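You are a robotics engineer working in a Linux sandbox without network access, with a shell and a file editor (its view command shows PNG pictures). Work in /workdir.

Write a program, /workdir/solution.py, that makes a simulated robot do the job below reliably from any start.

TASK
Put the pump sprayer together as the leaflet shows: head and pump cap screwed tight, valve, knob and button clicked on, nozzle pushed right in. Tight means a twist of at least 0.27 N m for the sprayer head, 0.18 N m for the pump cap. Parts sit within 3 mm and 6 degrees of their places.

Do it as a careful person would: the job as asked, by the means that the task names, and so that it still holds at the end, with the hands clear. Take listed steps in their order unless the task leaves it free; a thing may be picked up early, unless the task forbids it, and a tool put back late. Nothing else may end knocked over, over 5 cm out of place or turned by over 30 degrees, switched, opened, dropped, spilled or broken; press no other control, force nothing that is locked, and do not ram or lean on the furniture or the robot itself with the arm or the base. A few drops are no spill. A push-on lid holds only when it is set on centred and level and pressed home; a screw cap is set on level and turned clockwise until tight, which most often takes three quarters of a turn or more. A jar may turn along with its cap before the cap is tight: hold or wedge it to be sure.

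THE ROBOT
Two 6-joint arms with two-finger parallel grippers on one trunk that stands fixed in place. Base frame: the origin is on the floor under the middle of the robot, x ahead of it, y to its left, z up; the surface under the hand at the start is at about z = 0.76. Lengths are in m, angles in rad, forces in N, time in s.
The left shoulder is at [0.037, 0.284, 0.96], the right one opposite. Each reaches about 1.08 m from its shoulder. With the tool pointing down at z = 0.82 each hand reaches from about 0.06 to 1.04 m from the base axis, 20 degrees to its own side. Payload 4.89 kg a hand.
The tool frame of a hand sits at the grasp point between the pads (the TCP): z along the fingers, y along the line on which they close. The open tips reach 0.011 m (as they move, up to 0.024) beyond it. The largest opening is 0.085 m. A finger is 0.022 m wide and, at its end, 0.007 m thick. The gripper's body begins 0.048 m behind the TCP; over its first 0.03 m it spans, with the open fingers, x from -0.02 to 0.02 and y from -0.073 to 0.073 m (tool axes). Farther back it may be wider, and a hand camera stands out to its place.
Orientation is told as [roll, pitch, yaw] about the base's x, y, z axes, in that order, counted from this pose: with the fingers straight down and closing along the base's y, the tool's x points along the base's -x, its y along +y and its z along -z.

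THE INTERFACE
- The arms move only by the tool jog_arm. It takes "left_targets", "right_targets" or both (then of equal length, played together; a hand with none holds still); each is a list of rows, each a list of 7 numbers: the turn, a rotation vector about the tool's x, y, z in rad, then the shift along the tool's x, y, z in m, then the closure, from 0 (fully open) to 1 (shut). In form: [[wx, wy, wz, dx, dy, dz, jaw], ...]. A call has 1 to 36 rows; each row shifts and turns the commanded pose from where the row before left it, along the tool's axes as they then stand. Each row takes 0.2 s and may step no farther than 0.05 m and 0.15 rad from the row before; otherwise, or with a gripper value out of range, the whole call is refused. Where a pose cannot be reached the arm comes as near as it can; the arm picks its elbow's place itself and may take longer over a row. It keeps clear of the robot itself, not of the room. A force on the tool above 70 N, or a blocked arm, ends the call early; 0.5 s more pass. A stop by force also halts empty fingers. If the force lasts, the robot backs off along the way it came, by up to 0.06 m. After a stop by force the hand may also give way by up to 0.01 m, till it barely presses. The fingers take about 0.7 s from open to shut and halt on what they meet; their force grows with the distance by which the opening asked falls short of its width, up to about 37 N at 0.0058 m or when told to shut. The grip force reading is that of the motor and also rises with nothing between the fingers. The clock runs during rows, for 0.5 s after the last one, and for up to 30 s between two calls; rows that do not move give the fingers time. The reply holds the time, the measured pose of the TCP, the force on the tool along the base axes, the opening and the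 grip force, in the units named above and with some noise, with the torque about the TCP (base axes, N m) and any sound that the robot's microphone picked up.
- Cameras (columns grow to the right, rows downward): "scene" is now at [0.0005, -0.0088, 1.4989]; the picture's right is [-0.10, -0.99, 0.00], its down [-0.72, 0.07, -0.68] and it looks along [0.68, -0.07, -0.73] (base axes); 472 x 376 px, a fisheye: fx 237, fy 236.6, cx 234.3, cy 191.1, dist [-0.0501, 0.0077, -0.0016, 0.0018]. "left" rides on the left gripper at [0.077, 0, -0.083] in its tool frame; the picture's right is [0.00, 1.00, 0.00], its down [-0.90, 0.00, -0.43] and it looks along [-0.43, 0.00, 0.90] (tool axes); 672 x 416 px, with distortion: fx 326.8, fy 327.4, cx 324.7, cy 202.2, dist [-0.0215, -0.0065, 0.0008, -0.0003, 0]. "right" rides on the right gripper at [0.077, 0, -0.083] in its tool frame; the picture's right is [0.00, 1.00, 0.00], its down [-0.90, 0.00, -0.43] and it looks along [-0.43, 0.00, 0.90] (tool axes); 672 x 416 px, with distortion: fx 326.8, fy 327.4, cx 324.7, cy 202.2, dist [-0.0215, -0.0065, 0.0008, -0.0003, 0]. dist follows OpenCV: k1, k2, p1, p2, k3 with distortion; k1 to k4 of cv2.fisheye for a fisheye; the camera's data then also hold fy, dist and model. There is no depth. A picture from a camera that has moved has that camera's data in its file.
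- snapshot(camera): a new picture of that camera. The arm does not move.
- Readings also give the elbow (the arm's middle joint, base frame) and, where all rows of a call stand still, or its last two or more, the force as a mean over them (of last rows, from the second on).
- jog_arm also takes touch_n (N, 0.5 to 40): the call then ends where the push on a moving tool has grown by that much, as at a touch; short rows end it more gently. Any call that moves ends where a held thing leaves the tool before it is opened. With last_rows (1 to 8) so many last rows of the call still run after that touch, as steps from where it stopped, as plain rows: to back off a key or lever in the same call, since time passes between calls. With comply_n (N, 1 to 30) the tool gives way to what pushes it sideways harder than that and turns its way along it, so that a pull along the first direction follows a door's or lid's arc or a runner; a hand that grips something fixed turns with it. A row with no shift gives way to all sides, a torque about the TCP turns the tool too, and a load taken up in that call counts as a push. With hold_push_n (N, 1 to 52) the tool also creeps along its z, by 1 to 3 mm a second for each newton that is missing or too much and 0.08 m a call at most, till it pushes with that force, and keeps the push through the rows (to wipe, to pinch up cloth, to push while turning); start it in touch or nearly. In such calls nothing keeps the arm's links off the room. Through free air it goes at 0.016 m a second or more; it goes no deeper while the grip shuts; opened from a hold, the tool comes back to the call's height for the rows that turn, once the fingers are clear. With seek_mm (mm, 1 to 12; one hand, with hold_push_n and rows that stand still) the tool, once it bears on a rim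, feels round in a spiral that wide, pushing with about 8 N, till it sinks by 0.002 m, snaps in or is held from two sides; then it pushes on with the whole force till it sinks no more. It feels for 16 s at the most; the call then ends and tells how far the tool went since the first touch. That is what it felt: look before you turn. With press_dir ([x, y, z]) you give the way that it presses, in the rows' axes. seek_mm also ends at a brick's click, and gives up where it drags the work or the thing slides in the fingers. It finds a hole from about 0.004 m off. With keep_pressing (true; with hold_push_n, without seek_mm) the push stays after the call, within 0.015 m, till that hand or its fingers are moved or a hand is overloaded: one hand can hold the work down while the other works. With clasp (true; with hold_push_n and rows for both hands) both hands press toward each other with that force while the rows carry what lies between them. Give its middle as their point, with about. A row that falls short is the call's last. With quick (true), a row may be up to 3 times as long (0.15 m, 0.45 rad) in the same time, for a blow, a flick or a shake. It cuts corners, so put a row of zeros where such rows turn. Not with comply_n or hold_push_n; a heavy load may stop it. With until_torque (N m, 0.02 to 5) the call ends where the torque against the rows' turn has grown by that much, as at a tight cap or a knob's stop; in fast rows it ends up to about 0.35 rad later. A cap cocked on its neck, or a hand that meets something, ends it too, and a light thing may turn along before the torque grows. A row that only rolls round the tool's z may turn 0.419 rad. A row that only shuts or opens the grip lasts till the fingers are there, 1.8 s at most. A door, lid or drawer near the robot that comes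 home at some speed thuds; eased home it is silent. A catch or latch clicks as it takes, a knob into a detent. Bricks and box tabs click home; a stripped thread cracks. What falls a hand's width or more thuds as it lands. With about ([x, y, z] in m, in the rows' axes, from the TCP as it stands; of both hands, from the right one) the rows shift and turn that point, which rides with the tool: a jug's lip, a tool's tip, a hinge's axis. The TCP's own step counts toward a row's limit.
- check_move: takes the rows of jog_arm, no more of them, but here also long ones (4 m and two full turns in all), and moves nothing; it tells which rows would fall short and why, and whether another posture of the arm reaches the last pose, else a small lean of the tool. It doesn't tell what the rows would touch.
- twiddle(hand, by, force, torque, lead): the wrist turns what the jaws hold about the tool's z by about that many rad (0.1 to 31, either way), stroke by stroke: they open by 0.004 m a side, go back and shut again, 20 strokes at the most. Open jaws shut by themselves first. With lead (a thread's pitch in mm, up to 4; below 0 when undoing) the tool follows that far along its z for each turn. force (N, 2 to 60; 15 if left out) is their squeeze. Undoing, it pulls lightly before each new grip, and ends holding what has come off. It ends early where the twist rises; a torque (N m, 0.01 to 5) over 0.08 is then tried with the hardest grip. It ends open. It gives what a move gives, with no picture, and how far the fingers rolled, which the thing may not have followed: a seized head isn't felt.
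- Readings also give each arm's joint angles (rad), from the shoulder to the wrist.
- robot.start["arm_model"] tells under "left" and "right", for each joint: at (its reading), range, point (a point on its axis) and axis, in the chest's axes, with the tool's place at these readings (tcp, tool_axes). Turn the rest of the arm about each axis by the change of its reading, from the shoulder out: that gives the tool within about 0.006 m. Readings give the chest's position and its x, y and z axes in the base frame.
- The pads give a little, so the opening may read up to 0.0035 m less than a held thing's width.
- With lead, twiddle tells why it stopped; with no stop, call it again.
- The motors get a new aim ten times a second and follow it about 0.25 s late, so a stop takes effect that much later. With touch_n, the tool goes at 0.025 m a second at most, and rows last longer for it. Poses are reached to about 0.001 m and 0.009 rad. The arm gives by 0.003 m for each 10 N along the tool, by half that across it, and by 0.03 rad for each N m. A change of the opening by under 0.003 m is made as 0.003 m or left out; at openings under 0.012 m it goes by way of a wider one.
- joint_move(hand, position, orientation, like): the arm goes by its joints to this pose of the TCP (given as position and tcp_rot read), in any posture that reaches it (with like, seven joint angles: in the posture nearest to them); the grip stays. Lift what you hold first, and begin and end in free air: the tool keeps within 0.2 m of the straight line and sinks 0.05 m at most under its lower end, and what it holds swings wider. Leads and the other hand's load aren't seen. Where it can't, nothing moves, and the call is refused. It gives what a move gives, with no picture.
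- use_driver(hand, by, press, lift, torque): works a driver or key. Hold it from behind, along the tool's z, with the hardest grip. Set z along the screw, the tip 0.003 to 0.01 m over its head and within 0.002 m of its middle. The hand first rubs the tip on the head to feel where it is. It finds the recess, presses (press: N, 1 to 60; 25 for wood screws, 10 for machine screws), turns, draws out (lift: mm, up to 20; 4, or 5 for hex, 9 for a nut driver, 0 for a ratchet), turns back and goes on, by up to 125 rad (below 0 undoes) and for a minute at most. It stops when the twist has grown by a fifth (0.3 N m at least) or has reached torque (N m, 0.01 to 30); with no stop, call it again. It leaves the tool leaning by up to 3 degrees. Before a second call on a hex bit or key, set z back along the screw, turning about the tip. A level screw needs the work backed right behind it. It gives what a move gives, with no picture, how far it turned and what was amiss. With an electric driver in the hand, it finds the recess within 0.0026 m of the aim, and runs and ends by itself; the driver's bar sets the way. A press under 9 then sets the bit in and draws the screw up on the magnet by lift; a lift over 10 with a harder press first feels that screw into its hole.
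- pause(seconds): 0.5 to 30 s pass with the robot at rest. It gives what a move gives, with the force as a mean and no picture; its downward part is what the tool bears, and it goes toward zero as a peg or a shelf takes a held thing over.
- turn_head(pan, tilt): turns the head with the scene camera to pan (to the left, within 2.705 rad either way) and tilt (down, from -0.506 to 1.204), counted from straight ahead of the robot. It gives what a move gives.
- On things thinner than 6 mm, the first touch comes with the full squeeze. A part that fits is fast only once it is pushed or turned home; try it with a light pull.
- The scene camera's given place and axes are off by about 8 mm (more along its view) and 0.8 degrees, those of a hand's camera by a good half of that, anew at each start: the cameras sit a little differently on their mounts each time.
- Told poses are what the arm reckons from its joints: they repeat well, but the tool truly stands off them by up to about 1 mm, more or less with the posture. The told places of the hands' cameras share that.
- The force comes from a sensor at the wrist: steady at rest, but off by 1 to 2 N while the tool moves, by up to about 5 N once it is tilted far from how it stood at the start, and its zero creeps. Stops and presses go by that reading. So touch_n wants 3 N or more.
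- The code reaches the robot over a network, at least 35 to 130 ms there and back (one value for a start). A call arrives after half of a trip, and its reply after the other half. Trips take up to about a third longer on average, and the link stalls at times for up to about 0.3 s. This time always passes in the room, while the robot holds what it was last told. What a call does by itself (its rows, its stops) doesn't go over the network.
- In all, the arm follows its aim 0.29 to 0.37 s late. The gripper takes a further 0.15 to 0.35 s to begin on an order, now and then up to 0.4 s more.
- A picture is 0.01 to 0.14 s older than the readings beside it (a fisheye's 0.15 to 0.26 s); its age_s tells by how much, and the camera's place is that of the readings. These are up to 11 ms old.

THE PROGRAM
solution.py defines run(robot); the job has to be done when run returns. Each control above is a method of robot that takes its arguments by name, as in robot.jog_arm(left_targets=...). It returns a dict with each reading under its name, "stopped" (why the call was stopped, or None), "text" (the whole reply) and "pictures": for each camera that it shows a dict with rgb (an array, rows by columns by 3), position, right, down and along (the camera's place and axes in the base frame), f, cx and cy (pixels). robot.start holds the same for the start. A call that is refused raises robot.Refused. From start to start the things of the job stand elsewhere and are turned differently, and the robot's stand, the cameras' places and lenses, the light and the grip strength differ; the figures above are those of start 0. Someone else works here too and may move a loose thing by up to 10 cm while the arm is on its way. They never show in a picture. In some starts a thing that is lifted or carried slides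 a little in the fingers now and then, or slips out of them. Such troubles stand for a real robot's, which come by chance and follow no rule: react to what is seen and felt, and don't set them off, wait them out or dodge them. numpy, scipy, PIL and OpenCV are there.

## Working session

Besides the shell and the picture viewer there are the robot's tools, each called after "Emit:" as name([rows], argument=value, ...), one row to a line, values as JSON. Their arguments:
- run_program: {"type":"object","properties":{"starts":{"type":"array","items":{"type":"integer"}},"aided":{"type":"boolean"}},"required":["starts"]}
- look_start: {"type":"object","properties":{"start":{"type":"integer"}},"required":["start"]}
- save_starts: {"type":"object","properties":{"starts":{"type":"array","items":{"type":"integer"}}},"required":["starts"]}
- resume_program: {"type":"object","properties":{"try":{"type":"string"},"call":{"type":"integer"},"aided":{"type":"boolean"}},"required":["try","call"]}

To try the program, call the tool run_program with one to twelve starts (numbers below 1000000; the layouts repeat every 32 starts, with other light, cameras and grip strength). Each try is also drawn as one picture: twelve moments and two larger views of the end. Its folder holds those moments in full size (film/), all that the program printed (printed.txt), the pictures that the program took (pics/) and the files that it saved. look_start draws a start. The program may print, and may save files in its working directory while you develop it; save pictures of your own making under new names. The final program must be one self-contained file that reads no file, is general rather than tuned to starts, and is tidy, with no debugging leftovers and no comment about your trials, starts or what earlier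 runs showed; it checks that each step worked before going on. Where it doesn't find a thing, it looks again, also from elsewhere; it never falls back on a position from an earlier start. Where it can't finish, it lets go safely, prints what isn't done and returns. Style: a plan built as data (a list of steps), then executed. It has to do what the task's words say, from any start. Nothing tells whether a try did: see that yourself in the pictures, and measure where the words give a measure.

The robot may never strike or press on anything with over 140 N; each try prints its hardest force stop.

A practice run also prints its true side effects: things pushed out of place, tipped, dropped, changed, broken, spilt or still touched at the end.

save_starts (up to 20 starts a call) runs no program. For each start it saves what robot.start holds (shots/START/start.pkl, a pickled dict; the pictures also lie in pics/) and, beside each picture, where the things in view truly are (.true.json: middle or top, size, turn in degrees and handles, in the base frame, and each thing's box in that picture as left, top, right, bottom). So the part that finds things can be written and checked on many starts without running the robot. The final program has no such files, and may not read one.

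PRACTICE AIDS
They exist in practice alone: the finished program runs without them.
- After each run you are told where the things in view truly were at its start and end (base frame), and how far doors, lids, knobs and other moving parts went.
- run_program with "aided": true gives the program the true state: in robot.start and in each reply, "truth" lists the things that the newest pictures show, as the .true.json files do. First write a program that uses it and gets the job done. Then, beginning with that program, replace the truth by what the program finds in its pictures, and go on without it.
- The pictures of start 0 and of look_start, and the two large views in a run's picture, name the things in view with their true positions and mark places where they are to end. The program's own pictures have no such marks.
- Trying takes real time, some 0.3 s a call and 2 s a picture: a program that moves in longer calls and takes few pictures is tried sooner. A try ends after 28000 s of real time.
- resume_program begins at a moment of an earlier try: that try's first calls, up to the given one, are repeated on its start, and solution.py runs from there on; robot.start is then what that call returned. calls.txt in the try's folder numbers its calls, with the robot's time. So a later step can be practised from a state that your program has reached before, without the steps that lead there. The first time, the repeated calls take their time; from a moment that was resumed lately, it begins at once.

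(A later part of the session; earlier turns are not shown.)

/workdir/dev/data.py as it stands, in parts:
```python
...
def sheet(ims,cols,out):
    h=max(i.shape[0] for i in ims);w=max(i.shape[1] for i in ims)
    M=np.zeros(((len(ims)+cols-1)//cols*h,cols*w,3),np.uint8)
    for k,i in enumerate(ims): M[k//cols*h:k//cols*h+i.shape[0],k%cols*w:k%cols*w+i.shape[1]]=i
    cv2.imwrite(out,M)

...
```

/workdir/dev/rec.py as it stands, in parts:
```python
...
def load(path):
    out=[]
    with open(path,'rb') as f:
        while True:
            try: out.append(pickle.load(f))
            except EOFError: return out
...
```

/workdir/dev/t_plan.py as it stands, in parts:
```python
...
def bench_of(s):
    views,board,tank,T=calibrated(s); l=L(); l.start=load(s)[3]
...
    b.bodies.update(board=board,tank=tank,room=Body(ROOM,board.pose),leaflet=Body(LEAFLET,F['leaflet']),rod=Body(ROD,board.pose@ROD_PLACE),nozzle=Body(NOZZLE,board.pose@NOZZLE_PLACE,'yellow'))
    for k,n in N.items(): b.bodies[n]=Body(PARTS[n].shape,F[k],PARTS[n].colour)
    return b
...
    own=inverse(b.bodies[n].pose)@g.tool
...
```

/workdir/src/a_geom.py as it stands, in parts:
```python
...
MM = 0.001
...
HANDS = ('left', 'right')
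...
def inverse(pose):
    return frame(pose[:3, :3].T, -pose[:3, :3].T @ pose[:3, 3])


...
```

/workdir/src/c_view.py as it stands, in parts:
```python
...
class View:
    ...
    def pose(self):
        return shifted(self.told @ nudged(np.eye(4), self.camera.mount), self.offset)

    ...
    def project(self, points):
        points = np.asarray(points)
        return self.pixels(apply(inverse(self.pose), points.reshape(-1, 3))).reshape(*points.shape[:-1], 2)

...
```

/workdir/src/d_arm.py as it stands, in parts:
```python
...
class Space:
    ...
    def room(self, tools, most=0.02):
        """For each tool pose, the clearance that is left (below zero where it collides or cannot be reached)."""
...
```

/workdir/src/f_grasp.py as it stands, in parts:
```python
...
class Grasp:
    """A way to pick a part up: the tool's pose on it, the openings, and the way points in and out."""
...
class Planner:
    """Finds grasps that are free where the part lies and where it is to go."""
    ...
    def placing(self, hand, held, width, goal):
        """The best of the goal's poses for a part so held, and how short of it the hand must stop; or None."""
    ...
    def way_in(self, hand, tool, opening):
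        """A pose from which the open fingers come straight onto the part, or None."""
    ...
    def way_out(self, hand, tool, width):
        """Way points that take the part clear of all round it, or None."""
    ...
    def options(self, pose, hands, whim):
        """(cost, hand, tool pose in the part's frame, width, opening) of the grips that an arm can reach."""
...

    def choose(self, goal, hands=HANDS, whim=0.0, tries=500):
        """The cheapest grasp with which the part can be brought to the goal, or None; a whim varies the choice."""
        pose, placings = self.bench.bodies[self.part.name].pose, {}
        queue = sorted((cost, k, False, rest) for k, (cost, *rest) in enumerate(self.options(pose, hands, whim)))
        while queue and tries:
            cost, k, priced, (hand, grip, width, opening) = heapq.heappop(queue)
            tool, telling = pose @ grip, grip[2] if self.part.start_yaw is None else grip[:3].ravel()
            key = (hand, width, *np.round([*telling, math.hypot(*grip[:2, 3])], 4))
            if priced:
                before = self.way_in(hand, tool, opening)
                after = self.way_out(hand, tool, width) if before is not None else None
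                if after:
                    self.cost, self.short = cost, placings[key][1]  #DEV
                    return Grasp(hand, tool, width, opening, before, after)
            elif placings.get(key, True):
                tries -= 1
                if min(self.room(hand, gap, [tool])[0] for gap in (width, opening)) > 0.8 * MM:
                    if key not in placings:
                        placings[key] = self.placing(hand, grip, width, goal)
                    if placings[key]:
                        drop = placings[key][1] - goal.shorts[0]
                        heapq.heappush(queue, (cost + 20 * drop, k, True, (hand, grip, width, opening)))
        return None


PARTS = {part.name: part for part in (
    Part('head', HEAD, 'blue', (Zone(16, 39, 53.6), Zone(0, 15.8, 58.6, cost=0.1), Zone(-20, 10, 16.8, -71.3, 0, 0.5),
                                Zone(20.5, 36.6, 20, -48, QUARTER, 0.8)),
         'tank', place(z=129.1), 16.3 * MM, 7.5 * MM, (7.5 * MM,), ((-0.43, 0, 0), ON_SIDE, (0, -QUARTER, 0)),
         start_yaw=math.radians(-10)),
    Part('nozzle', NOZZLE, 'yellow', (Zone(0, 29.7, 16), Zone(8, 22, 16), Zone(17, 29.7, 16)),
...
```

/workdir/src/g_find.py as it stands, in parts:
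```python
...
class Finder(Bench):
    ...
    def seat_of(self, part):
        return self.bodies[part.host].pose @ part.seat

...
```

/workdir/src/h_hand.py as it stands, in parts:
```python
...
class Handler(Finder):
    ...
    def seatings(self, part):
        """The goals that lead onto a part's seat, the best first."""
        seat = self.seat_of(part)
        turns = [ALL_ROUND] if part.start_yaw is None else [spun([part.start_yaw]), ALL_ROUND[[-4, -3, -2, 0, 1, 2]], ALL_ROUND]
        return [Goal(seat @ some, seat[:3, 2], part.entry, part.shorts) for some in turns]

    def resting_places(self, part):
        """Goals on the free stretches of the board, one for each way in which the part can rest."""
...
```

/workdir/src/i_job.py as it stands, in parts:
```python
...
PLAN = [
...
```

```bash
        spots = np.array(list(itertools.product(np.arange(-0.08, 0.09, 0.02), np.arange(-0.32, 0.33, 0.02), [0])))
        for rest in part.rests:
            poses = []
            for turned in ALL_ROUND[::3] @ frame(turn(rest)):
                points = apply(turned, part.shape.hull)
                shift = -np.r_[apply(turned, part.shape.middle)[:2], points[:, 2].min()]
                points = spots[:, None] + scattered(points, 30) + shift
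                free = things.distance(apply(board, points.reshape(-1, 3)), 0.06).reshape(len(spots), -1).min(1)
                inside = (np.array([0.125, 0.38]) - np.abs(points[..., :2])).min((1, 2))
                worth = np.minimum(free, 1.5 * inside) - 0.04 * np.linalg.norm(apply(board, spots)[:, :2] - here, axis=1)
                poses += [board @ shifted(turned, spots[k] + shift) for k in np.argsort(-worth)[:2] if free[k] > 0.012]
            rolls = ALL_ROUND if part.start_yaw is None else ALL_ROUND[:1]
            if poses:
                yield Goal((np.array(poses)[:, None] @ rolls).reshape(-1, 4, 4), Z, 0.02, (MM,))

    def plan_grasp(self, part, goals, hands=HANDS):
        planner = Planner(self, part)
        grasp = next(filter(None, (planner.choose(goal, hands, self.whim) for goal in goals)), None)
        if grasp: note(' grasp', part.name, grasp.hand, 'w %.0f+%.0f slant %.0f cost %.2f short %.0f' % (grasp.width * 1e3, (grasp.opening - grasp.width) * 1e3, math.degrees(math.acos(np.clip(-grasp.tool[:3, 2] @ self.bodies[part.name].pose[:3, 2], -1, 1))), planner.cost, planner.short * 1e3), len(grasp.after))  #DEV
        return grasp

    def plan_placing(self, part, goals):
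        body, planner = self.bodies[part.name], Planner(self, part)
        placings = (planner.placing(body.hand, inverse(body.pose), self.robot.gap(body.hand), goal) for goal in goals)
        return next(filter(None, placings), None)

    def fetch(self, part):
        """Get a part into a hand so that it can be put on, laying it or its neighbours elsewhere first if need be."""
        for _ in range(4):
            views = self.look_closely(part)
            grasp = self.plan_grasp(part, self.seatings(part))
            if grasp:
                return self.pick(part, grasp, views)
            self.rearrange(part, views)
        raise Trouble(f'the {part.name} cannot be gripped so that it could be put on')

    def rearrange(self, part, views):
        """Lay a part that is awkward to grip in a better place, or else one that is in the way of the fingers."""
        points = self.visible_points(part.name)
        gaps = {name: Shape(body.shape.at(body.pose)).distance(points, 0.06).min() for name, body in self.bodies.items()
                if name in PARTS and name not in self.mounted}
        for other in [part] + [PARTS[name] for name in sorted(gaps, key=gaps.get) if name != part.name and gaps[name] < 0.05]:
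            seen = views if other is part else self.look_closely(other)
            grasp = self.plan_grasp(other, self.resting_places(other))
            if grasp:
                self.pick(other, grasp, seen)
                return self.lay_down(other)
        raise Trouble(f'there is no room to grip the {part.name}')

    def pick(self, part, grasp, views):
        robot, body, hand = self.robot, self.bodies[part.name], grasp.hand
        planned = body.pose
        robot.order_gap(hand, grasp.opening)
        self.travel(hand, grasp.before)
        view = robot.picture(hand)
        match = self.refit([view], part.name, [(planned, doubt(0.02, 1.5 * MM), 0)], (6, 4, 2))
        if match.share < 0.4 and match.count > 15 or np.linalg.norm(body.pose[:3, 3] - planned[:3, 3]) > 4 * MM:
            raise Trouble(f'the {part.name} has moved')
        self.refit([*views, view], part.name, [(planned, doubt(0.01, MM), 0)], (4, 3, 2), slack=0.3 * MM)
        shift = apply(body.pose @ inverse(planned), grasp.tool[:3, 3]) - grasp.tool[:3, 3]
        tool = shifted(grasp.tool, shift)
        stopped = self.move(hand, [shifted(tool, 0.4 * (grasp.before - grasp.tool)[:3, 3]), tool], touch_n=8)
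        if stopped and np.linalg.norm(difference(robot.tool(hand), tool)[3:]) > 2 * MM:
            raise Trouble(f'the fingers met something on the way to the {part.name}')
        robot.open_to(hand, 0)
        note(' gripped', part.name, 'gap %.1f' % (robot.gap(hand) * 1e3), shift * 1e3, difference(robot.tool(hand), tool)[3:] * 1e3, robot.force(hand), stopped)  #DEV
        if abs(robot.gap(hand) - grasp.width) > 3.5 * MM:
            robot.open_to(hand, grasp.opening)
            raise Trouble(f'the fingers did not close on the {part.name}')
        held = inverse(robot.tool(hand)) @ body.pose
        held[1, 3] = (inverse(grasp.tool) @ planned)[1, 3]  # the pads centre what they close on
        body.hand, body.pose = hand, held
        stopped = self.move(hand, [shifted(stop, shift) for stop in grasp.after], touch_n=15)
        if stopped or abs(robot.gap(hand) - grasp.width) > 3.5 * MM or not self.see_in_hand(part.name):
            raise Trouble(f'the {part.name} slipped as it was lifted')

    def release(self, part):
        """Open the fingers as far as there is room, and take the hand away."""
        robot, body = self.robot, self.bodies[part.name]
        hand, tool, gap = body.hand, robot.tool(body.hand), robot.gap(body.hand)
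        things = Shape(self.obstacles())
        play = next((p for p in (0.018, 0.012) if finger_room(things, tool[None], gap + p)[0] > MM), LEAST_PLAY)
        body.hand, body.pose = None, tool @ body.pose
        robot.open_to(hand, gap + play)
        self.back_out(hand)

    def lay_down(self, part):
        """Lay a held part on a free stretch of the board, feeling for it."""
        body = self.bodies[part.name]
        placing = self.plan_placing(part, self.resting_places(part))
        if placing is None:
            placing = self.plan_placing(part, self.any_rest(part))
        if placing is None:
            raise Trouble(f'there is no place to lay the {part.name} down')
        tool = placing[0] @ inverse(body.pose)
        self.travel(body.hand, shifted(tool, 0.05 * Z))
        self.move(body.hand, [shifted(tool, -MM * Z)], touch_n=4)
        self.release(part)

    def any_rest(self, part):
        """Goals on the board for a held part, with the hand pointing straight down however that leaves the part."""
        held = DOWN @ self.bodies[part.name].pose[:3, :3]
        for goal in self.resting_places(replace(part, rests=(turn_of(held),))):
            yield replace(goal, shorts=(MM, 0.01, 0.02))

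    def hover(self, part, seat, height):
        """The tool pose that holds the part so high above the seat."""
        return seat @ frame(origin=Z * height) @ inverse(self.bodies[part.name].pose)

    def measure(self, part, seat):
        """Look at the held part and its seat with both hands' cameras. Returns the seat as it is seen."""
        hand, own = self.bodies[part.name].hand, inverse(self.bodies[part.host].pose) @ seat
        hull = part.shape.hull
        end = scattered(hull[hull[:, 2] < hull[:, 2].min() + 0.015], 20)
        points = np.vstack([apply(self.pose_of(part.name), end), apply(seat @ frame(origin=Z * (part.entry + MM)), end)])
        views = self.look_at(OTHER[hand], points, part.name, SIDE_VIEWS, [self.robot.picture(hand)])
        before = self.bodies[part.name].pose, self.bodies[part.host].pose  #DEV
        match = self.refit(views, part.name, self.held_trials(part.name), (8, 4, 3, 2, 2, 2),
                           list(filter(None, (part.host, part.over))), slack=0.4 * MM, focus=points.mean(0))
        note(' measure', part.name, difference(self.bodies[part.name].pose, before[0]) * 1e3, difference(self.bodies[part.host].pose, before[1]) * 1e3)  #DEV
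        if match.share < FAIR:
            raise Trouble(f'the {part.name} has shifted in the fingers')
        return self.bodies[part.host].pose @ own

    def bring(self, part):
        """Carry a held part to just before its seat and line it up. Returns the seat, and how short of it to stop."""
        hand = self.bodies[part.name].hand
        placing = self.plan_placing(part, self.seatings(part))
        if placing is None:
            raise Trouble(f'the {part.name} cannot be put on as it is held')
        seat, short = placing
        self.travel(hand, self.hover(part, seat, part.entry + 0.03))
        if not self.see_in_hand(part.name):
            raise Trouble(f'the {part.name} has shifted in the fingers')
        for _ in range(3):
            if self.move(hand, [self.hover(part, seat, part.entry + 0.01)], touch_n=5):
                raise Trouble(f'the {part.name} met something before its seat')
            seat = self.measure(part, seat)
            height, aside, tilt = self.offset_of(part, seat)
            if abs(height - part.entry - 0.01) < 4 * MM and aside < 4 * MM and tilt < 0.06:
                break
        return seat, short

    def set_on(self, part, seat, short):
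        """Lower a part that has been lined up onto its seat, feeling for the way in if it meets a rim."""
        robot, hand, way = self.robot, self.bodies[part.name].hand, -seat[:3, 2]
        lean = np.zeros(3)
        if part.over:
            guide = self.bodies[part.over]
            lean = (apply(guide.pose, Z * guide.shape.hull[:, 2].max()) - seat[:3, 3]) * (1, 1, 0)
        goal = max(short, part.catch)
        lowest = goal - 3 * MM if short <= part.catch else short
        stops = [shifted(self.hover(part, seat, height), lean) for height in (part.entry + 3 * MM, (part.entry + goal) / 2)]
        self.move(hand, stops[:1], 0.03, touch_n=5)
        self.move(hand, stops[1:] * bool(part.over) + [self.hover(part, seat, lowest)], touch_n=5)
        for tries in (2, 1, 0):
            height = self.offset_of(part, seat)[0]
            note(' set on', part.name, np.array(self.offset_of(part, seat)) * (1e3, 1e3, 57.3), 'goal %.1f' % (goal * 1e3), robot.force(hand), (robot.reading['stopped'] or '')[:60])  #DEV
            if robot.gap(hand) < 3 * MM:
                raise Trouble(f'the {part.name} has left the fingers')
            if height < goal + np.clip(0.5 * (part.entry - goal), 1.2 * MM, 3 * MM):
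                return
            if tries:
                robot.push(hand, way, 8, seek_mm=3)
                note(' seek', robot.reading['text'][-300:].split('\n')[-1], robot.reading['stopped'])  #DEV
                rest = self.offset_of(part, seat)[0] - lowest
                self.move(hand, [shifted(robot.aims[hand], way * max(rest, 0))], touch_n=5)
        raise Trouble(f'the {part.name} does not go on')

    def draw_back(self, part):
        """Take a held part off its seat, or up from the bench."""
        hand, way, length = self.bodies[part.name].hand, Z, 0.0
        if part.host in self.bodies and part.host in self.mounted | {'tank'}:
            height, aside, _ = self.offset_of(part)
            if aside < 0.02 and -0.02 < height:
                way, length = self.seat_of(part)[:3, 2], part.entry + 0.03 - height
        length = max(length, self.levels()[0] + 0.04 - apply(self.pose_of(part.name), part.shape.hull)[:, 2].min())
        if length > 0:
            self.move(hand, [shifted(self.robot.aims[hand], way * length)], touch_n=15)
EOF
cat > src/i_job.py <<'EOF'
from h_hand import *


# ---------------------------------------------------------------- the steps

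ATTEMPTS = 6
HOME = 2 * MM       # a part that stands no higher above its seat is home
GRIP_PUSH = 27      # the push in N that a part bears before it slides between the pads


class Job(Handler):
    """Fastens the parts, and recovers from what goes wrong."""

    def steady(self, hand):
        """Hold the sprayer by the end of its handle, if this hand can get there."""
        robot, opening = self.robot, 0.042
        grip = self.bodies['head'].pose @ place(y=-75, z=8)
        tools = np.array([grip @ frame(level(QUARTER, -lean) @ turn(Z * spin)) @ frame(origin=-Z * tip_of(0.022))
                          for lean in (0, 0.3, 0.6) for spin in (0, math.pi)])
        space = self.space(hand, opening)
        for tool in tools[space.room(tools) > 2 * MM]:
            before = tool @ place(z=-60)
            if space.room(robot.arms[hand].between(before, tool)).min() > 2 * MM and space.route(robot.aims[hand], before):
                robot.order_gap(hand, opening)
                self.travel(hand, before)
                self.steadying = hand
                if self.move(hand, [tool], touch_n=6):
                    raise Trouble('the fingers met something on the way to the handle')
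                robot.open_to(hand, 0)
                note(' steady', hand, robot.gap(hand), robot.force(hand))  #DEV
                return

    def stop_steadying(self):
        hand, self.steadying = self.steadying, None
        if hand:
            self.robot.open_to(hand, 0.042)
            self.back_out(hand)

    def let_go_on_seat(self, part):
        """Release a part that has been set on; it sinks as far as it goes by its weight."""
        body = self.bodies[part.name]
        height = min(self.offset_of(part)[0], part.catch)
        self.release(part)
        seat = self.seat_of(part)
        body.pose = seat @ frame(aligned(inverse(seat) @ body.pose, Z)[:3, :3], Z * max(height, 0))
        self.stop_steadying()

    def push_until_click(self, hand, way, forces):
        """Push harder and harder, and tell whether a click was heard."""
        start = self.robot.tool(hand)[:3, 3]
        for force in forces:
            if self.clicked() or (self.robot.tool(hand)[:3, 3] - start) @ way > 0.01:
                break
            self.robot.push(hand, way, force)
            note(' push %.0f' % force, (self.robot.tool(hand)[:3, 3] - start) * 1e3, self.robot.force(hand), self.robot.sounds)  #DEV
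        return self.clicked()

    def clicked(self):
        return any('snap' in sound or 'click' in sound for sound in self.robot.sounds)

    def press(self, part, force):
        """Press on a part's top with the tips of the shut fingers."""
        robot, pose = self.robot, self.bodies[part.name].pose
        seat, top = self.seat_of(part), part.shape.hull[:, 2].max()
        way, spot, height = -seat[:3, 2], apply(pose, Z * top), self.offset_of(part)[0]
        tools = np.array([frame(seat[:3, :3], spot) @ around @ frame(level(0, lean) @ turn(Z * spin), 2 * MM * Z)
                          @ frame(origin=-Z * tip_of(0))
                          for lean in (0, 0.3, 0.5) for around in ALL_ROUND for spin in (0, math.pi)[:1 + bool(lean)]])
        hand = self.nearer_hand(part.name)
        for hand in hand, OTHER[hand]:
            space = self.space(hand, 0, (part.name,), alone=True)
            room = np.minimum(space.room(tools), space.room(frame(origin=way * (height + 4 * MM)) @ tools))
            angles = robot.arms[hand].posture(tools)[0]
            costs = 6 * (1 - tools[:, :3, 2] @ way) + 0.05 * np.sum(angles[:, 1:] ** 2, 1) + 2 * MM / np.maximum(room, 1e-6)
            if room[costs.argmin()] > 0.5 * MM:
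                break
        else:
            raise Trouble(f'there is no room to press the {part.name}')
        tool = tools[costs.argmin()]
        robot.order_gap(hand, 0)
        self.travel(hand, shifted(tool, -0.03 * way))
        if way[2] > -0.7:
            self.steady(OTHER[hand])
        self.move(hand, [shifted(tool, -3 * MM * way), shifted(tool, (height + 3 * MM) * way)], touch_n=5)
        if way[2] < -0.7 or self.steadying:
            self.push_until_click(hand, way, np.linspace(0, force, 6)[2:])
        self.move(hand, [shifted(tool, -0.03 * way)])
        self.stop_steadying()

    def push_home(self, part, force, clicks=False):
        """Push a part home: in the grip as far as that holds, then with the finger tips."""
        hand = self.bodies[part.name].hand
        if hand:
            way = -self.seat_of(part)[:3, 2]
            if clicks:
                self.push_until_click(hand, way, np.linspace(12, GRIP_PUSH, 4))
            elif self.steadying:
                self.robot.push(hand, way, force)
            self.let_go_on_seat(part)
        if self.inspect(part) > HOME or clicks and not self.clicked():
            self.press(part, force)
            if self.inspect(part) > HOME:
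                raise Trouble(f'the {part.name} is not home')

    def grip_from_above(self, part, hand):
        """Grip a part on the sprayer's axis, with as much turn left in the wrist as can be. Returns the torque's zero."""
        robot, zone = self.robot, part.zones[0]
        axis, pose = self.seat_of(part), self.bodies[part.name].pose
        centred = aligned(shifted(pose, (axis - pose)[:3, 3] * (1, 1, 0)), Z)
        turns = spun((QUARTER, -QUARTER)) if part.start_yaw is not None else ALL_ROUND
        tools = centred @ turns @ frame(DOWN, Z * ((zone.low + 3) * MM + tip_of(zone.width * MM)))
        lefts = [robot.wrist_left(hand, tool) for tool in tools]
        tool = tools[int(np.argmax([left if left < 2 * WRIST_RANGE else -1 for left in lefts]))]
        robot.order_gap(hand, zone.width * MM + 0.018)
        self.park(OTHER[hand])
        self.travel(hand, shifted(tool, 0.045 * Z))
        if self.move(hand, [tool], touch_n=6):
            raise Trouble(f'the fingers met something on the way to the {part.name}')
        zero = self.mean_twist(hand)
        robot.open_to(hand, 0)
        if abs(robot.gap(hand) - zone.width * MM) > 3.5 * MM:
            robot.open_to(hand, zone.width * MM + 0.018)
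            raise Trouble(f'the fingers did not close on the {part.name}')
        self.bodies[part.name].pose = centred
        return zero

    def mean_twist(self, hand):
        twists = [self.robot.twist(hand)]
        self.robot.follow(hand, [self.robot.aims[hand]])
        return np.mean(twists + [self.robot.twist(hand)])

    def turn_part(self, part, hand, angle, pitch, **options):
        """Turn the gripped part clockwise. Returns how far it went, and why it was stopped."""
        robot, body, rows = self.robot, self.bodies[part.name], min(36, math.ceil(angle / 0.09))
        before, sink = robot.tool(hand), pitch / (2 * math.pi)
        steps = np.linspace(0, angle, rows + 1)[1:]
        stopped = robot.follow(hand, [robot.aims[hand] @ frame(turn(Z * a), Z * a * sink * (not options)) for a in steps], **options)
        turned = difference(before, robot.tool(hand))[2]
        body.pose = body.pose @ frame(turn(-Z * turned), -Z * turned * sink)
        return turned, stopped

    def screw_tight(self, part, pitch, turns, torque, least):
        """Screw a part down in long strokes, then in small steps until the twist reaches the torque."""
        robot, hand = self.robot, self.bodies[part.name].hand or 'right'
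        if self.bodies[part.name].hand:
            self.let_go_on_seat(part)
        fresh = self.inspect(part) > 0.7 * part.catch
        run_down, twists = 2 * math.pi * turns - 0.9 if fresh else 0, [0.0]
        tight = lambda: twists[-1] >= torque or len(twists) > 6 and min(twists[-6:]) > 1.2 * least
        for _ in range(10):
            zero = self.grip_from_above(part, hand)
            for _ in range(80):
                left = robot.wrist_left(hand, robot.tool(hand))
                if tight() or left < 0.1:
                    break
                if run_down > 0.1:
                    turned, stopped = self.turn_part(part, hand, min(run_down, left, 2.9), pitch, hold_push_n=5, until_torque=0.17)
                    run_down = 0 if stopped else run_down - turned
                    note(' wind %.0f' % math.degrees(turned), 'z %.1f' % (robot.tool(hand)[2, 3] * 1e3), '%.2f' % (robot.twist(hand) - zero), robot.force(hand), stopped)  #DEV
                else:
                    self.turn_part(part, hand, 0.1 if twists[-1] < 0.11 else 0.035, pitch)
                    twists.append(self.mean_twist(hand) - zero)
            note(' twists', np.round(twists[1:], 2).tolist(), robot.force(hand), robot.sounds)  #DEV
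            robot.open_to(hand, part.zones[0].width * MM + 0.018)
            self.move(hand, [shifted(robot.aims[hand], 0.045 * Z)])
            if tight():
                break
        if self.inspect(part) > HOME or not tight():
            raise Trouble(f'the {part.name} is not screwed tight')

    def recover(self, part):
        """After a trouble: keep the part if it is still well held, else free the hands and find it again."""
        self.whim += 0.25
        for name, body in list(self.bodies.items()):
            if body.hand:
                self.robot.open_to(body.hand, 0)
                if self.robot.gap(body.hand) < 3 * MM:
                    body.hand, body.pose = None, self.pose_of(name)
                    continue
                self.draw_back(PARTS[name])
                self.stop_steadying()
                if (name == part.name and self.whim < 0.6 and self.is_well_held(part)):
                    return
                self.lay_down(PARTS[name])
        self.clear_hands()
        self.find(part)

    def is_well_held(self, part):
        gap = self.robot.gap(self.bodies[part.name].hand)
        return (min(abs(gap - zone.width * MM) for zone in part.zones) < 3.5 * MM and self.see_in_hand(part.name)
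                and self.plan_placing(part, self.seatings(part)) is not None)

    def clear_hands(self):
        self.stop_steadying()
        for hand in HANDS:
            if self.is_free(hand):
                self.back_out(hand)

    def carry_out(self, step):
        part, self.whim = PARTS[step.part], 0.0
        for attempt in range(ATTEMPTS):
            try:
                if attempt or part.name not in self.bodies:
                    self.recover(part)
                if not self.is_on(part):
                    if not self.bodies[part.name].hand:
                        self.fetch(part)
                    seat, short = self.bring(part)
                    if step.steadied:
                        self.steady(OTHER[self.bodies[part.name].hand])
                    self.robot.sounds.clear()
                    self.set_on(part, seat, short)
                step.fasten(self, part, **step.settings)
                self.mounted.add(part.name)
                return
            except Trouble as trouble:
                print(f'{step.text}: {trouble}')
                note('TROUBLE', part.name, trouble, '|', self.robot.reading['stopped'], self.robot.sounds)  #DEV
        raise Trouble(f'gave up after {ATTEMPTS} attempts')

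    def finish(self):
        """Lay down what is still held, and take both hands away."""
        for name, body in list(self.bodies.items()):
            if body.hand:
                self.draw_back(PARTS[name])
                self.lay_down(PARTS[name])
        self.clear_hands()
        for hand in HANDS:
            self.park(hand)


@dataclass
class Step:
    """One picture of the leaflet: a part is fetched, set on its seat and fastened."""
    text: str
    part: str
    fasten: object
    settings: dict
    steadied: bool = False  # whether the other hand holds the sprayer meanwhile


PLAN = [
    Step('click the valve on', 'valve', Job.push_home, dict(force=52, clicks=True)),
    Step('screw the head tight', 'head', Job.screw_tight, dict(pitch=4 * MM, turns=1.95, torque=0.40, least=0.27)),
    Step('put the barrel in', 'barrel', Job.push_home, dict(force=15)),
    Step('put the rod in', 'rod', Job.push_home, dict(force=15)),
    Step('screw the pump cap tight', 'cap', Job.screw_tight, dict(pitch=3 * MM, turns=2, torque=0.30, least=0.18)),
    Step('click the knob on', 'knob', Job.push_home, dict(force=52, clicks=True)),
    Step('click the button on', 'button', Job.push_home, dict(force=52, clicks=True)),
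    Step('push the nozzle right in', 'nozzle', Job.push_home, dict(force=10), steadied=True),
]


def run(robot):
    job, left = Job(Robot(robot)), list(PLAN)
    try:
        job.take_stock(job.survey())
        for step in PLAN:
            note('=====', step.text, job)  #DEV
            job.carry_out(step)
            left.remove(step)
    except Trouble as trouble:
        print(f'Stopped: {trouble}')
    try:
        job.finish()
    except Trouble as trouble:
        print(f'The hands are not clear: {trouble}')
    print('Not done: ' + '; '.join(step.text for step in left) if left else 'The sprayer is put together.')
EOF
cat > dev/build.py <<'EOF'
"""build.py final|dev : write /workdir/solution.py"""
import glob,re,sys
dev=sys.argv[1]=='dev'
out=['"""Puts the pump sprayer together, step by step as its leaflet shows.\n\nThe parts are found by fitting their shapes to the edges in the hand cameras\' pictures. Each step of PLAN\nfetches a part, lines it up with its seat, fastens it and checks it; after a trouble it is looked for again.\n"""\n']
for f in sorted(glob.glob('/workdir/src/[a-z]_*.py')):
    s=open(f).read()
    s=re.sub(r'^from [a-z]_\w+ import \*\n','',s)
    if not dev: s=''.join(l for l in s.splitlines(True) if not l.rstrip().endswith('#DEV'))
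    out.append(s)
s=re.sub(r'\n{4,}','\n\n\n',''.join(out))
if dev: s+='\n\n'+open('/workdir/dev/hook.py').read()
open(sys.argv[2] if len(sys.argv)>2 else '/workdir/solution.py','w').write(s)
EOF
cat > dev/hook.py <<'EOF'
# ---- dev hook: log file, record, call limit
import pickle, time, traceback
np.set_printoptions(precision=1, suppress=True, linewidth=250)
class Rec:
    def __init__(s, link, most=1800):
        s._l = link; s.start = link.start; s.Refused = link.Refused; s.n = 0; s.most = most; s.f = open('rec.pkl', 'wb'); s.truth = {}; s.clock = 0
        s.t0 = time.time(); s.dump('start', {}, link.start)
    def dump(s, name, k, r):
        r = dict(r); r['pictures'] = {c: dict(p, rgb=cv2.imencode('.png', np.asarray(p['rgb']))[1]) for c, p in r.get('pictures', {}).items() if name != 'jog_arm'}
        pickle.dump((name, k, r), s.f); s.f.flush()
    def __getattr__(s, name):
        if name.startswith('_'): raise AttributeError(name)
        def call(**k):
            if s.n > s.most or time.time() - s.t0 > 2400: raise SystemError('too many calls')
            r = getattr(s._l, name)(**k); s.n += 1; s.dump(name, k, r); s.clock = r.get('clock', s.clock)
            for t in r.get('truth', []): s.truth[t['name']] = t
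            return r
        return call
LINK = LOG = None
def note(*words):
    if words[0] == '=====':
        job = words[2]; words = words[:2]; link = job.robot.link; job.robot.link = None
        if isinstance(link, Rec): open(f'ck_{link.n}.txt', 'w').write(words[1])
        job.robot.link = link
    print('%4d %4.0f' % (LINK.n, LINK.clock), *words, file=LOG, flush=True)
plain_run = run
def run(robot):
    global LINK, LOG
    LINK, LOG = Rec(robot), open('log.txt', 'w')
    try:
        plain_run(LINK)
    except Exception:
        note(traceback.format_exc()); print(traceback.format_exc()[-400:])
    note('END real %.0f s cpu %.0f' % (time.time() - LINK.t0, time.process_time()))
    for t in LINK.truth.values(): note('TRUTH', t['name'], t.get('centre'), t.get('yaw'), t.get('tilt'))
EOF
python dev/build.py dev && python -c "import solution" && wc solution.py
cat > dev/t_plan.py <<'EOF'
from t_find import *
from i_job import *
class L: pass
N={'sprayer head':'head','pump knob':'knob','thumb button':'button','relief valve':'valve','pump cap':'cap','pump barrel':'barrel'}
def bench_of(s):
    views,board,tank,T=calibrated(s); l=L(); l.start=load(s)[3]
    b=Job(Robot(l)); F=pickle.load(open(f'/tmp/found{s}.pkl','rb'))
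    b.bodies.update(board=board,tank=tank,room=Body(ROOM,board.pose),leaflet=Body(LEAFLET,F['leaflet']),rod=Body(ROD,board.pose@ROD_PLACE),nozzle=Body(NOZZLE,board.pose@NOZZLE_PLACE,'yellow'))
    for k,n in N.items(): b.bodies[n]=Body(PARTS[n].shape,F[k],PARTS[n].colour)
    return b
def tell(b,n,g,pl):
    own=inverse(b.bodies[n].pose)@g.tool
    return f'{g.hand[0]} w{g.width*1e3:.0f}+{(g.opening-g.width)*1e3:.0f} b{np.degrees(np.arccos(-own[2,2])):.0f} c{pl.cost:.1f}{" s%.0f"%(pl.short*1e3) if n=="barrel" else ""}{" X" if len(g.after)>1 else ""} '
if __name__=='__main__':
  for s in ([int(a) for a in sys.argv[1:]] or sorted(FILES)):
    b=bench_of(s); line=f'{s} '; t0=time.time()
    for st in PLAN:
        n=st.part; p=PARTS[n]; t=time.time(); pl=Planner(b,p)
        for k,goal in enumerate(b.seatings(p)):
            g=pl.choose(goal)
            if g: break
        line+=f'| {n[:3]}{k or ""} '+(tell(b,n,g,pl) if g else f'NONE {time.time()-t:.0f}s ')
        b.bodies[n].pose=b.seat_of(p); b.mounted.add(n)
    print(line,'%.0fs'%(time.time()-t0),flush=True)
EOF
cd dev && (timeout 500 python t_plan.py 32 33 34 35 36 37 38 39 40 41 42 43 44 > /tmp/p1.txt 2>&1 & timeout 500 python t_plan.py 45 46 47 48 49 50 52 53 56 58 59 62 63 > /tmp/p2.txt 2>&1; wait); cat /tmp/p1.txt /tmp/p2.txt | cut -c1-260
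```

```text
  2065  13606 110483 solution.py
32 | val l w16+18 b75 c2.4 | hea r w17+18 b45 c2.4 | bar l w32+18 b75 c1.5 s6 | rod l w8+18 b0 c0.5 | cap r w43+18 b0 c0.6 | kno r w42+18 b0 c0.8 | but l w19+18 b0 c1.3 | noz l w16+18 b60 c2.1  5s
/workdir/dev/t_plan.py:13: RuntimeWarning: invalid value encountered in arccos
  return f'{g.hand[0]} w{g.width*1e3:.0f}+{(g.opening-g.width)*1e3:.0f} b{np.degrees(np.arccos(-own[2,2])):.0f} c{pl.cost:.1f}{" s%.0f"%(pl.short*1e3) if n=="barrel" else ""}{" X" if len(g.after)>1 else ""} '
33 | val l w16+18 b75 c1.9 | hea1 l w59+18 b75 c1.7 | bar r w32+12 b60 c2.0 s0 | rod l w8+18 b0 c0.4 | cap r w43+18 bnan c0.7 | kno r w42+18 bnan c0.9 | but l w19+18 b15 c1.6 | noz l w16+18 b60 c2.0  5s
34 | val l w16+7 b60 c3.6 | hea1 r w59+18 b75 c1.5 | bar r w32+18 b75 c1.7 s6 | rod l w8+18 b15 c0.6 | cap r w43+18 bnan c0.6 | kno r w42+18 b0 c0.7 | but r w19+18 b15 c1.8 | noz l w16+18 b60 c2.2  7s
35 | val NONE 0s | hea1 r w59+18 b75 c1.4 | bar NONE 2s | rod l w8+18 b0 c0.5 | cap r w43+18 b0 c0.7 | kno r w42+18 b0 c0.9 | but l w19+18 b0 c1.3 | noz l w16+18 b60 c2.1  7s
36 | val NONE 1s | hea r w54+18 b0 c0.6 | bar l w32+18 b75 c1.7 s6 | rod l w8+18 b0 c0.5 | cap r w43+18 bnan c0.7 | kno r w42+18 bnan c0.8 | but r w19+18 b0 c1.4 | noz l w16+18 b60 c2.1  7s
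37 | val l w16+18 b90 c2.6 | hea2 r w59+18 b75 c1.5 | bar NONE 2s | rod l w8+18 b0 c0.5 | cap l w43+18 b0 c0.8 | kno r w42+18 b15 c1.0 | but l w19+18 b0 c1.2 | noz l w16+18 b60 c2.0  7s
38 | val NONE 1s | hea1 r w59+18 b75 c1.5 | bar NONE 2s | rod l w8+18 bnan c0.5 | cap r w43+18 b0 c0.7 | kno r w42+18 bnan c0.9 | but l w19+18 b0 c1.2 | noz l w16+18 b60 c2.1  7s
39 | val l w16+18 b45 c2.2 | hea1 r w59+18 b75 c1.7 | bar l w32+18 b75 c1.7 s6 | rod l w8+18 bnan c0.5 | cap r w43+18 b0 c0.7 | kno r w42+18 b0 c0.9 | but r w19+18 b0 c1.5 | noz l w16+18 b60 c2.1  5s
40 | val l w16+18 b75 c2.1 | hea1 r w59+18 b75 c1.5 | bar r w32+18 b75 c1.7 s6 | rod l w8+18 b15 c0.6 | cap r w43+18 b0 c0.6 | kno r w42+18 bnan c0.8 | but l w19+18 b0 c1.2 | noz l w16+18 b60 c2.1  7s
41 | val l w16+12 b90 c2.1 | hea2 r w59+18 b75 c1.4 | bar NONE 4s | rod l w8+18 b15 c0.6 | cap r w43+18 bnan c0.7 | kno r w42+18 b0 c0.8 | but l w19+18 b15 c1.6 | noz l w16+18 b60 c2.1  10s
42 | val l w16+18 b60 c2.5 | hea1 r w17+18 b60 c2.3 | bar r w32+18 b75 c1.8 s6 | rod l w8+18 b30 c0.8 | cap r w43+18 b15 c0.8 | kno r w42+18 b15 c0.9 | but r w19+18 b15 c1.9 | noz l w16+18 b60 c2.1  8s
43 | val l w16+18 b75 c1.9 | hea1 r w59+18 b75 c1.4 | bar l w24+18 b75 c1.8 s28 X | rod l w8+18 b0 c0.5 | cap r w43+18 bnan c0.6 | kno r w42+18 bnan c0.8 | but l w19+18 b0 c1.3 | noz l w16+18 b60 c2.1  6s
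44 | val l w16+12 b75 c2.3 | hea r w17+18 b30 c2.8 | bar l w32+18 b75 c1.7 s6 | rod l w8+18 bnan c0.5 | cap r w43+18 b0 c0.7 | kno r w42+18 bnan c0.9 | but l w19+18 b0 c1.2 | noz l w16+18 b60 c2.1  6s
/workdir/dev/t_plan.py:13: RuntimeWarning: invalid value encountered in arccos
  return f'{g.hand[0]} w{g.width*1e3:.0f}+{(g.opening-g.width)*1e3:.0f} b{np.degrees(np.arccos(-own[2,2])):.0f} c{pl.cost:.1f}{" s%.0f"%(pl.short*1e3) if n=="barrel" else ""}{" X" if len(g.after)>1 else ""} '
45 | val l w16+18 b75 c2.0 | hea r w54+18 b0 c0.6 | bar l w32+18 b90 c1.7 s6 | rod l w8+18 b0 c0.5 | cap r w43+18 b0 c0.7 | kno r w42+18 bnan c0.9 | but l w19+18 b30 c1.0 | noz l w16+18 b60 c2.0  5s
46 | val l w16+18 b75 c2.0 | hea r w54+18 b15 c0.7 | bar l w32+12 b75 c4.0 s6 | rod l w8+18 b15 c0.5 | cap l w43+18 b0 c0.8 | kno r w42+18 b15 c0.9 | but l w19+18 b60 c1.8 | noz l w16+18 b60 c2.0  4s
47 | val l w16+18 b75 c1.8 | hea r w54+18 b15 c0.7 | bar l w32+18 b60 c1.7 s6 | rod l w8+18 b0 c0.5 | cap r w43+18 b0 c0.7 | kno r w42+18 b0 c0.9 | but l w19+18 b15 c1.6 | noz l w16+18 b60 c2.1  7s
48 | val NONE 1s | hea r w59+18 b45 c2.2 | bar r w32+18 b75 c1.6 s6 | rod l w8+18 bnan c0.5 | cap r w43+18 b0 c0.6 | kno r w42+18 b45 c1.1 | but l w19+18 b15 c1.6 | noz l w16+18 b60 c2.1  5s
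49 | val NONE 1s | hea r w54+18 b15 c0.8 | bar l w24+18 b90 c2.3 s28 | rod l w8+18 b15 c0.6 | cap r w43+18 b15 c0.8 | kno r w42+18 b15 c0.9 | but l w19+18 b15 c1.8 | noz l w16+18 b60 c2.0  8s
50 | val r w16+18 b90 c3.0 | hea r w54+18 b0 c0.6 | bar r w32+18 b75 c1.7 s6 | rod l w8+18 b0 c0.5 | cap r w43+18 b0 c0.6 | kno r w42+18 bnan c0.8 | but l w19+18 bnan c1.2 | noz l w16+18 b60 c2.1  7s
52 | val NONE 0s | hea r w54+18 bnan c0.6 | bar r w32+18 b75 c1.7 s6 | rod l w8+18 bnan c0.5 | cap r w43+18 b15 c0.7 | kno r w42+18 b0 c0.8 | but l w19+18 b0 c1.2 | noz l w16+18 b60 c2.1  7s
53 | val r w16+18 b90 c2.2 | hea1 r w17+18 b75 c1.8 | bar r w32+18 b75 c1.8 s6 | rod l w8+18 b30 c0.9 | cap r w43+18 b0 c0.5 | kno r w42+18 b0 c0.7 | but r w19+18 b15 c1.7 | noz l w16+18 b60 c2.2  8s
56 | val l w16+18 b75 c2.1 | hea1 r w59+18 b75 c1.5 | bar l w24+18 b90 c1.9 s28 | rod l w8+18 b15 c0.6 | cap r w43+18 bnan c0.7 | kno r w42+18 b0 c0.8 | but l w19+18 b15 c1.7 | noz l w16+18 b60 c2.1  6s
58 | val NONE 1s | hea1 r w59+18 b60 c2.1 | bar l w32+18 b75 c1.7 s6 | rod l w8+18 b15 c0.5 | cap r w43+18 b15 c0.7 | kno r w42+18 b15 c1.0 | but l w19+18 b15 c1.6 | noz l w16+18 b60 c2.0  8s
59 | val NONE 0s | hea2 r w59+18 b75 c1.6 | bar l w32+18 b75 c1.6 s6 | rod l w8+18 bnan c0.5 | cap l w43+18 b0 c0.7 | kno r w42+18 b15 c1.0 | but l w19+18 b15 c1.6 | noz l w16+18 b60 c2.0  9s
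62 | val l w16+18 b75 c2.0 | hea1 r w59+18 b75 c1.5 | bar l w32+18 b75 c1.5 s6 | rod l w8+18 b0 c0.5 | cap r w43+18 bnan c0.7 | kno r w42+18 b0 c0.8 | but l w19+18 b15 c2.0 | noz l w16+18 b60 c2.1  6s
63 | val l w16+18 b75 c2.3 | hea1 r w59+18 b75 c1.5 | bar r w32+18 b75 c1.8 s6 | rod l w8+18 b0 c0.5 | cap r w43+18 b0 c0.6 | kno r w42+18 bnan c0.9 | but l w19+18 b15 c1.8 | noz l w16+18 b60 c2.1  8s
```

```bash
cd /workdir/dev && sed -i 's/np.arccos(-own\[2,2\])/np.arccos(np.clip(-own[2,2],-1,1))/' t_plan.py && cat > t_why.py <<'EOF'
from t_plan import *
from collections import Counter
def why(s,n):
    b=bench_of(s)
    for st in PLAN:
        if st.part==n: break
        b.bodies[st.part].pose=b.seat_of(PARTS[st.part])
    p=PARTS[n]; pl=Planner(b,p); pose=b.bodies[n].pose; goal=b.seatings(p)[0]
    o=sorted(pl.options(pose,HANDS,0),key=lambda e:e[0]); c=Counter(); pc={}; first=None
    print(s,n,'at',(inverse(b.bodies['board'].pose)@pose)[:3,3]*1e3,'axis',pose[:3,2],'options',len(o))
    for i,(cost,hand,grip,w,op) in enumerate(o[:6000]):
        tool=pose@grip; key=(hand,w,*np.round([*grip[2],math.hypot(*grip[:2,3])],4))
        if pc.get(key,True) is None: c['noplace']+=1; continue
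        if min(pl.room(hand,g,[tool])[0] for g in (w,op))<.0008: c['room']+=1; continue
        if key not in pc: pc[key]=pl.placing(hand,grip,w,goal)
        if pc[key] is None: c['noplace']+=1; continue
        if pl.way_in(hand,tool,op) is None: c['in']+=1; continue
        if pl.way_out(hand,tool,w) is None: c['out']+=1; continue
        first=(i,round(cost,2),hand,np.degrees(np.arccos(-grip[2,2]))); break
    print('   ',dict(c),first)
for a in sys.argv[1:]: why(int(a.split(':')[0]),a.split(':')[1])
EOF
(timeout 500 python t_why.py 35:valve 36:valve 38:valve 48:valve 49:valve 52:valve 58:valve 59:valve > /tmp/p1.txt 2>&1 & timeout 500 python t_why.py 35:barrel 37:barrel 38:barrel 41:barrel > /tmp/p2.txt 2>&1; wait); cat /tmp/p1.txt /tmp/p2.txt | cut -c1-260
```

```text
35 valve at [  3.7  180.51   9.16] axis [ 0.73 -0.67 -0.11] options 0
    {} None
36 valve at [  1.01 170.37   8.94] axis [ 0.96  0.27 -0.01] options 970
    {'room': 573, 'noplace': 397} None
38 valve at [  8.72 168.73   8.51] axis [0.98 0.19 0.01] options 960
    {'room': 490, 'noplace': 470} None
48 valve at [-18.63 128.8    8.42] axis [-0.34  0.94  0.01] options 320
    {'room': 254, 'noplace': 66} None
49 valve at [41.58 99.68  9.61] axis [-0.86 -0.5   0.09] options 1123
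    {'room': 1123} None
52 valve at [-81.49 127.97   9.17] axis [-0.45  0.89  0.01] options 156
    {'noplace': 104, 'room': 52} None
58 valve at [68.52 97.84  8.21] axis [-0.76  0.64  0.1 ] options 621
    {'room': 606, 'noplace': 15} None
59 valve at [ 33.11 134.65   9.12] axis [ 0.96 -0.27 -0.03] options 189
    {'room': 183, 'noplace': 6} None
35 barrel at [-35.01 185.53  15.33] axis [-0.69  0.72 -0.02] options 7049
    {'room': 39, 'noplace': 6} (45, np.float64(1.85), 'left', np.float64(59.99999999999999))
37 barrel at [ 38.17 337.2   15.56] axis [ 0.95 -0.32  0.03] options 4676
    {'room': 99, 'noplace': 2} (101, np.float64(1.44), 'left', np.float64(75.0))
38 barrel at [126.49 446.72   6.98] axis [ 0.16  0.98 -0.07] options 9265
    {'room': 11} (11, np.float64(1.15), 'left', np.float64(90.0))
41 barrel at [-78.1  131.85  16.09] axis [ 0.47 -0.88  0.03] options 7724
    {} (0, np.float64(1.54), 'left', np.float64(75.0))
```

```bash
cd /workdir && python - <<'EOF'
s=open('src/f_grasp.py').read()
a=s.index("    def choose("); b=s.index("\n\nPARTS = ")
s=s[:a]+'''    def choose(self, goal, hands=HANDS, whim=0.0):
        """The cheapest grasp with which the part can be brought to the goal, or None; a whim varies the choice."""
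        pose, placings = self.bench.bodies[self.part.name].pose, {}
        queue = sorted((cost, k, False, rest) for k, (cost, *rest) in enumerate(self.options(pose, hands, whim)))[:4000]
        while queue:
            cost, k, priced, (hand, grip, width, opening) = heapq.heappop(queue)
            tool, telling = pose @ grip, grip[2] if self.part.start_yaw is None else grip[:3].ravel()
            key = (hand, width, *np.round([*telling, math.hypot(*grip[:2, 3])], 4))
            if (priced or key not in placings) and any(self.room(hand, gap, [tool])[0] < 0.8 * MM for gap in (opening, width)):
                continue
            if key not in placings:
                placings[key] = self.placing(hand, grip, width, goal)
            if priced:
                before = self.way_in(hand, tool, opening)
                after = self.way_out(hand, tool, width) if before is not None else None
                if after:
                    self.cost, self.short = cost, placings[key][1]  #DEV
                    return Grasp(hand, tool, width, opening, before, after)
            elif placings[key]:
                drop = placings[key][1] - goal.shorts[0]
                heapq.heappush(queue, (cost + 20 * drop, k, True, (hand, grip, width, opening)))
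        return None
'''+s[b:]
open('src/f_grasp.py','w').write(s)
EOF
cd dev && cat > t_re.py <<'EOF'
from t_plan import *
ims=[]
for s in map(int,sys.argv[1:]):
    b=bench_of(s); p=PARTS['valve']; t=time.time(); pl=Planner(b,p); g=None
    for goal in b.resting_places(p):
        g=pl.choose(goal)
    print(s,tell(b,'valve',g,pl) if g else None,'%.1fs'%(time.time()-t))
    v=load(s)[0][2]; q=v.project(b.bodies['valve'].pose[:3,3]); ims.append(cv2.resize(cv2.getRectSubPix(v.rgb[...,::-1].astype(np.uint8),(200,200),tuple(map(float,q))),(300,300))[::-1,::-1])
sheet(ims,4,'/tmp/m.png')
EOF
python t_re.py 35 36 38 48 49 52 58 59
```

```text
35 None 0.3s
36 l w16+18 b105 c2.0  0.3s
38 l w16+18 b90 c1.8  0.2s
48 r w16+18 b45 c2.8  0.4s
49 None 1.4s
52 l w16+18 b90 c2.5  0.2s
58 l w16+12 b90 c2.9  0.5s
59 l w16+7 b135 c4.6 X  0.4s
```

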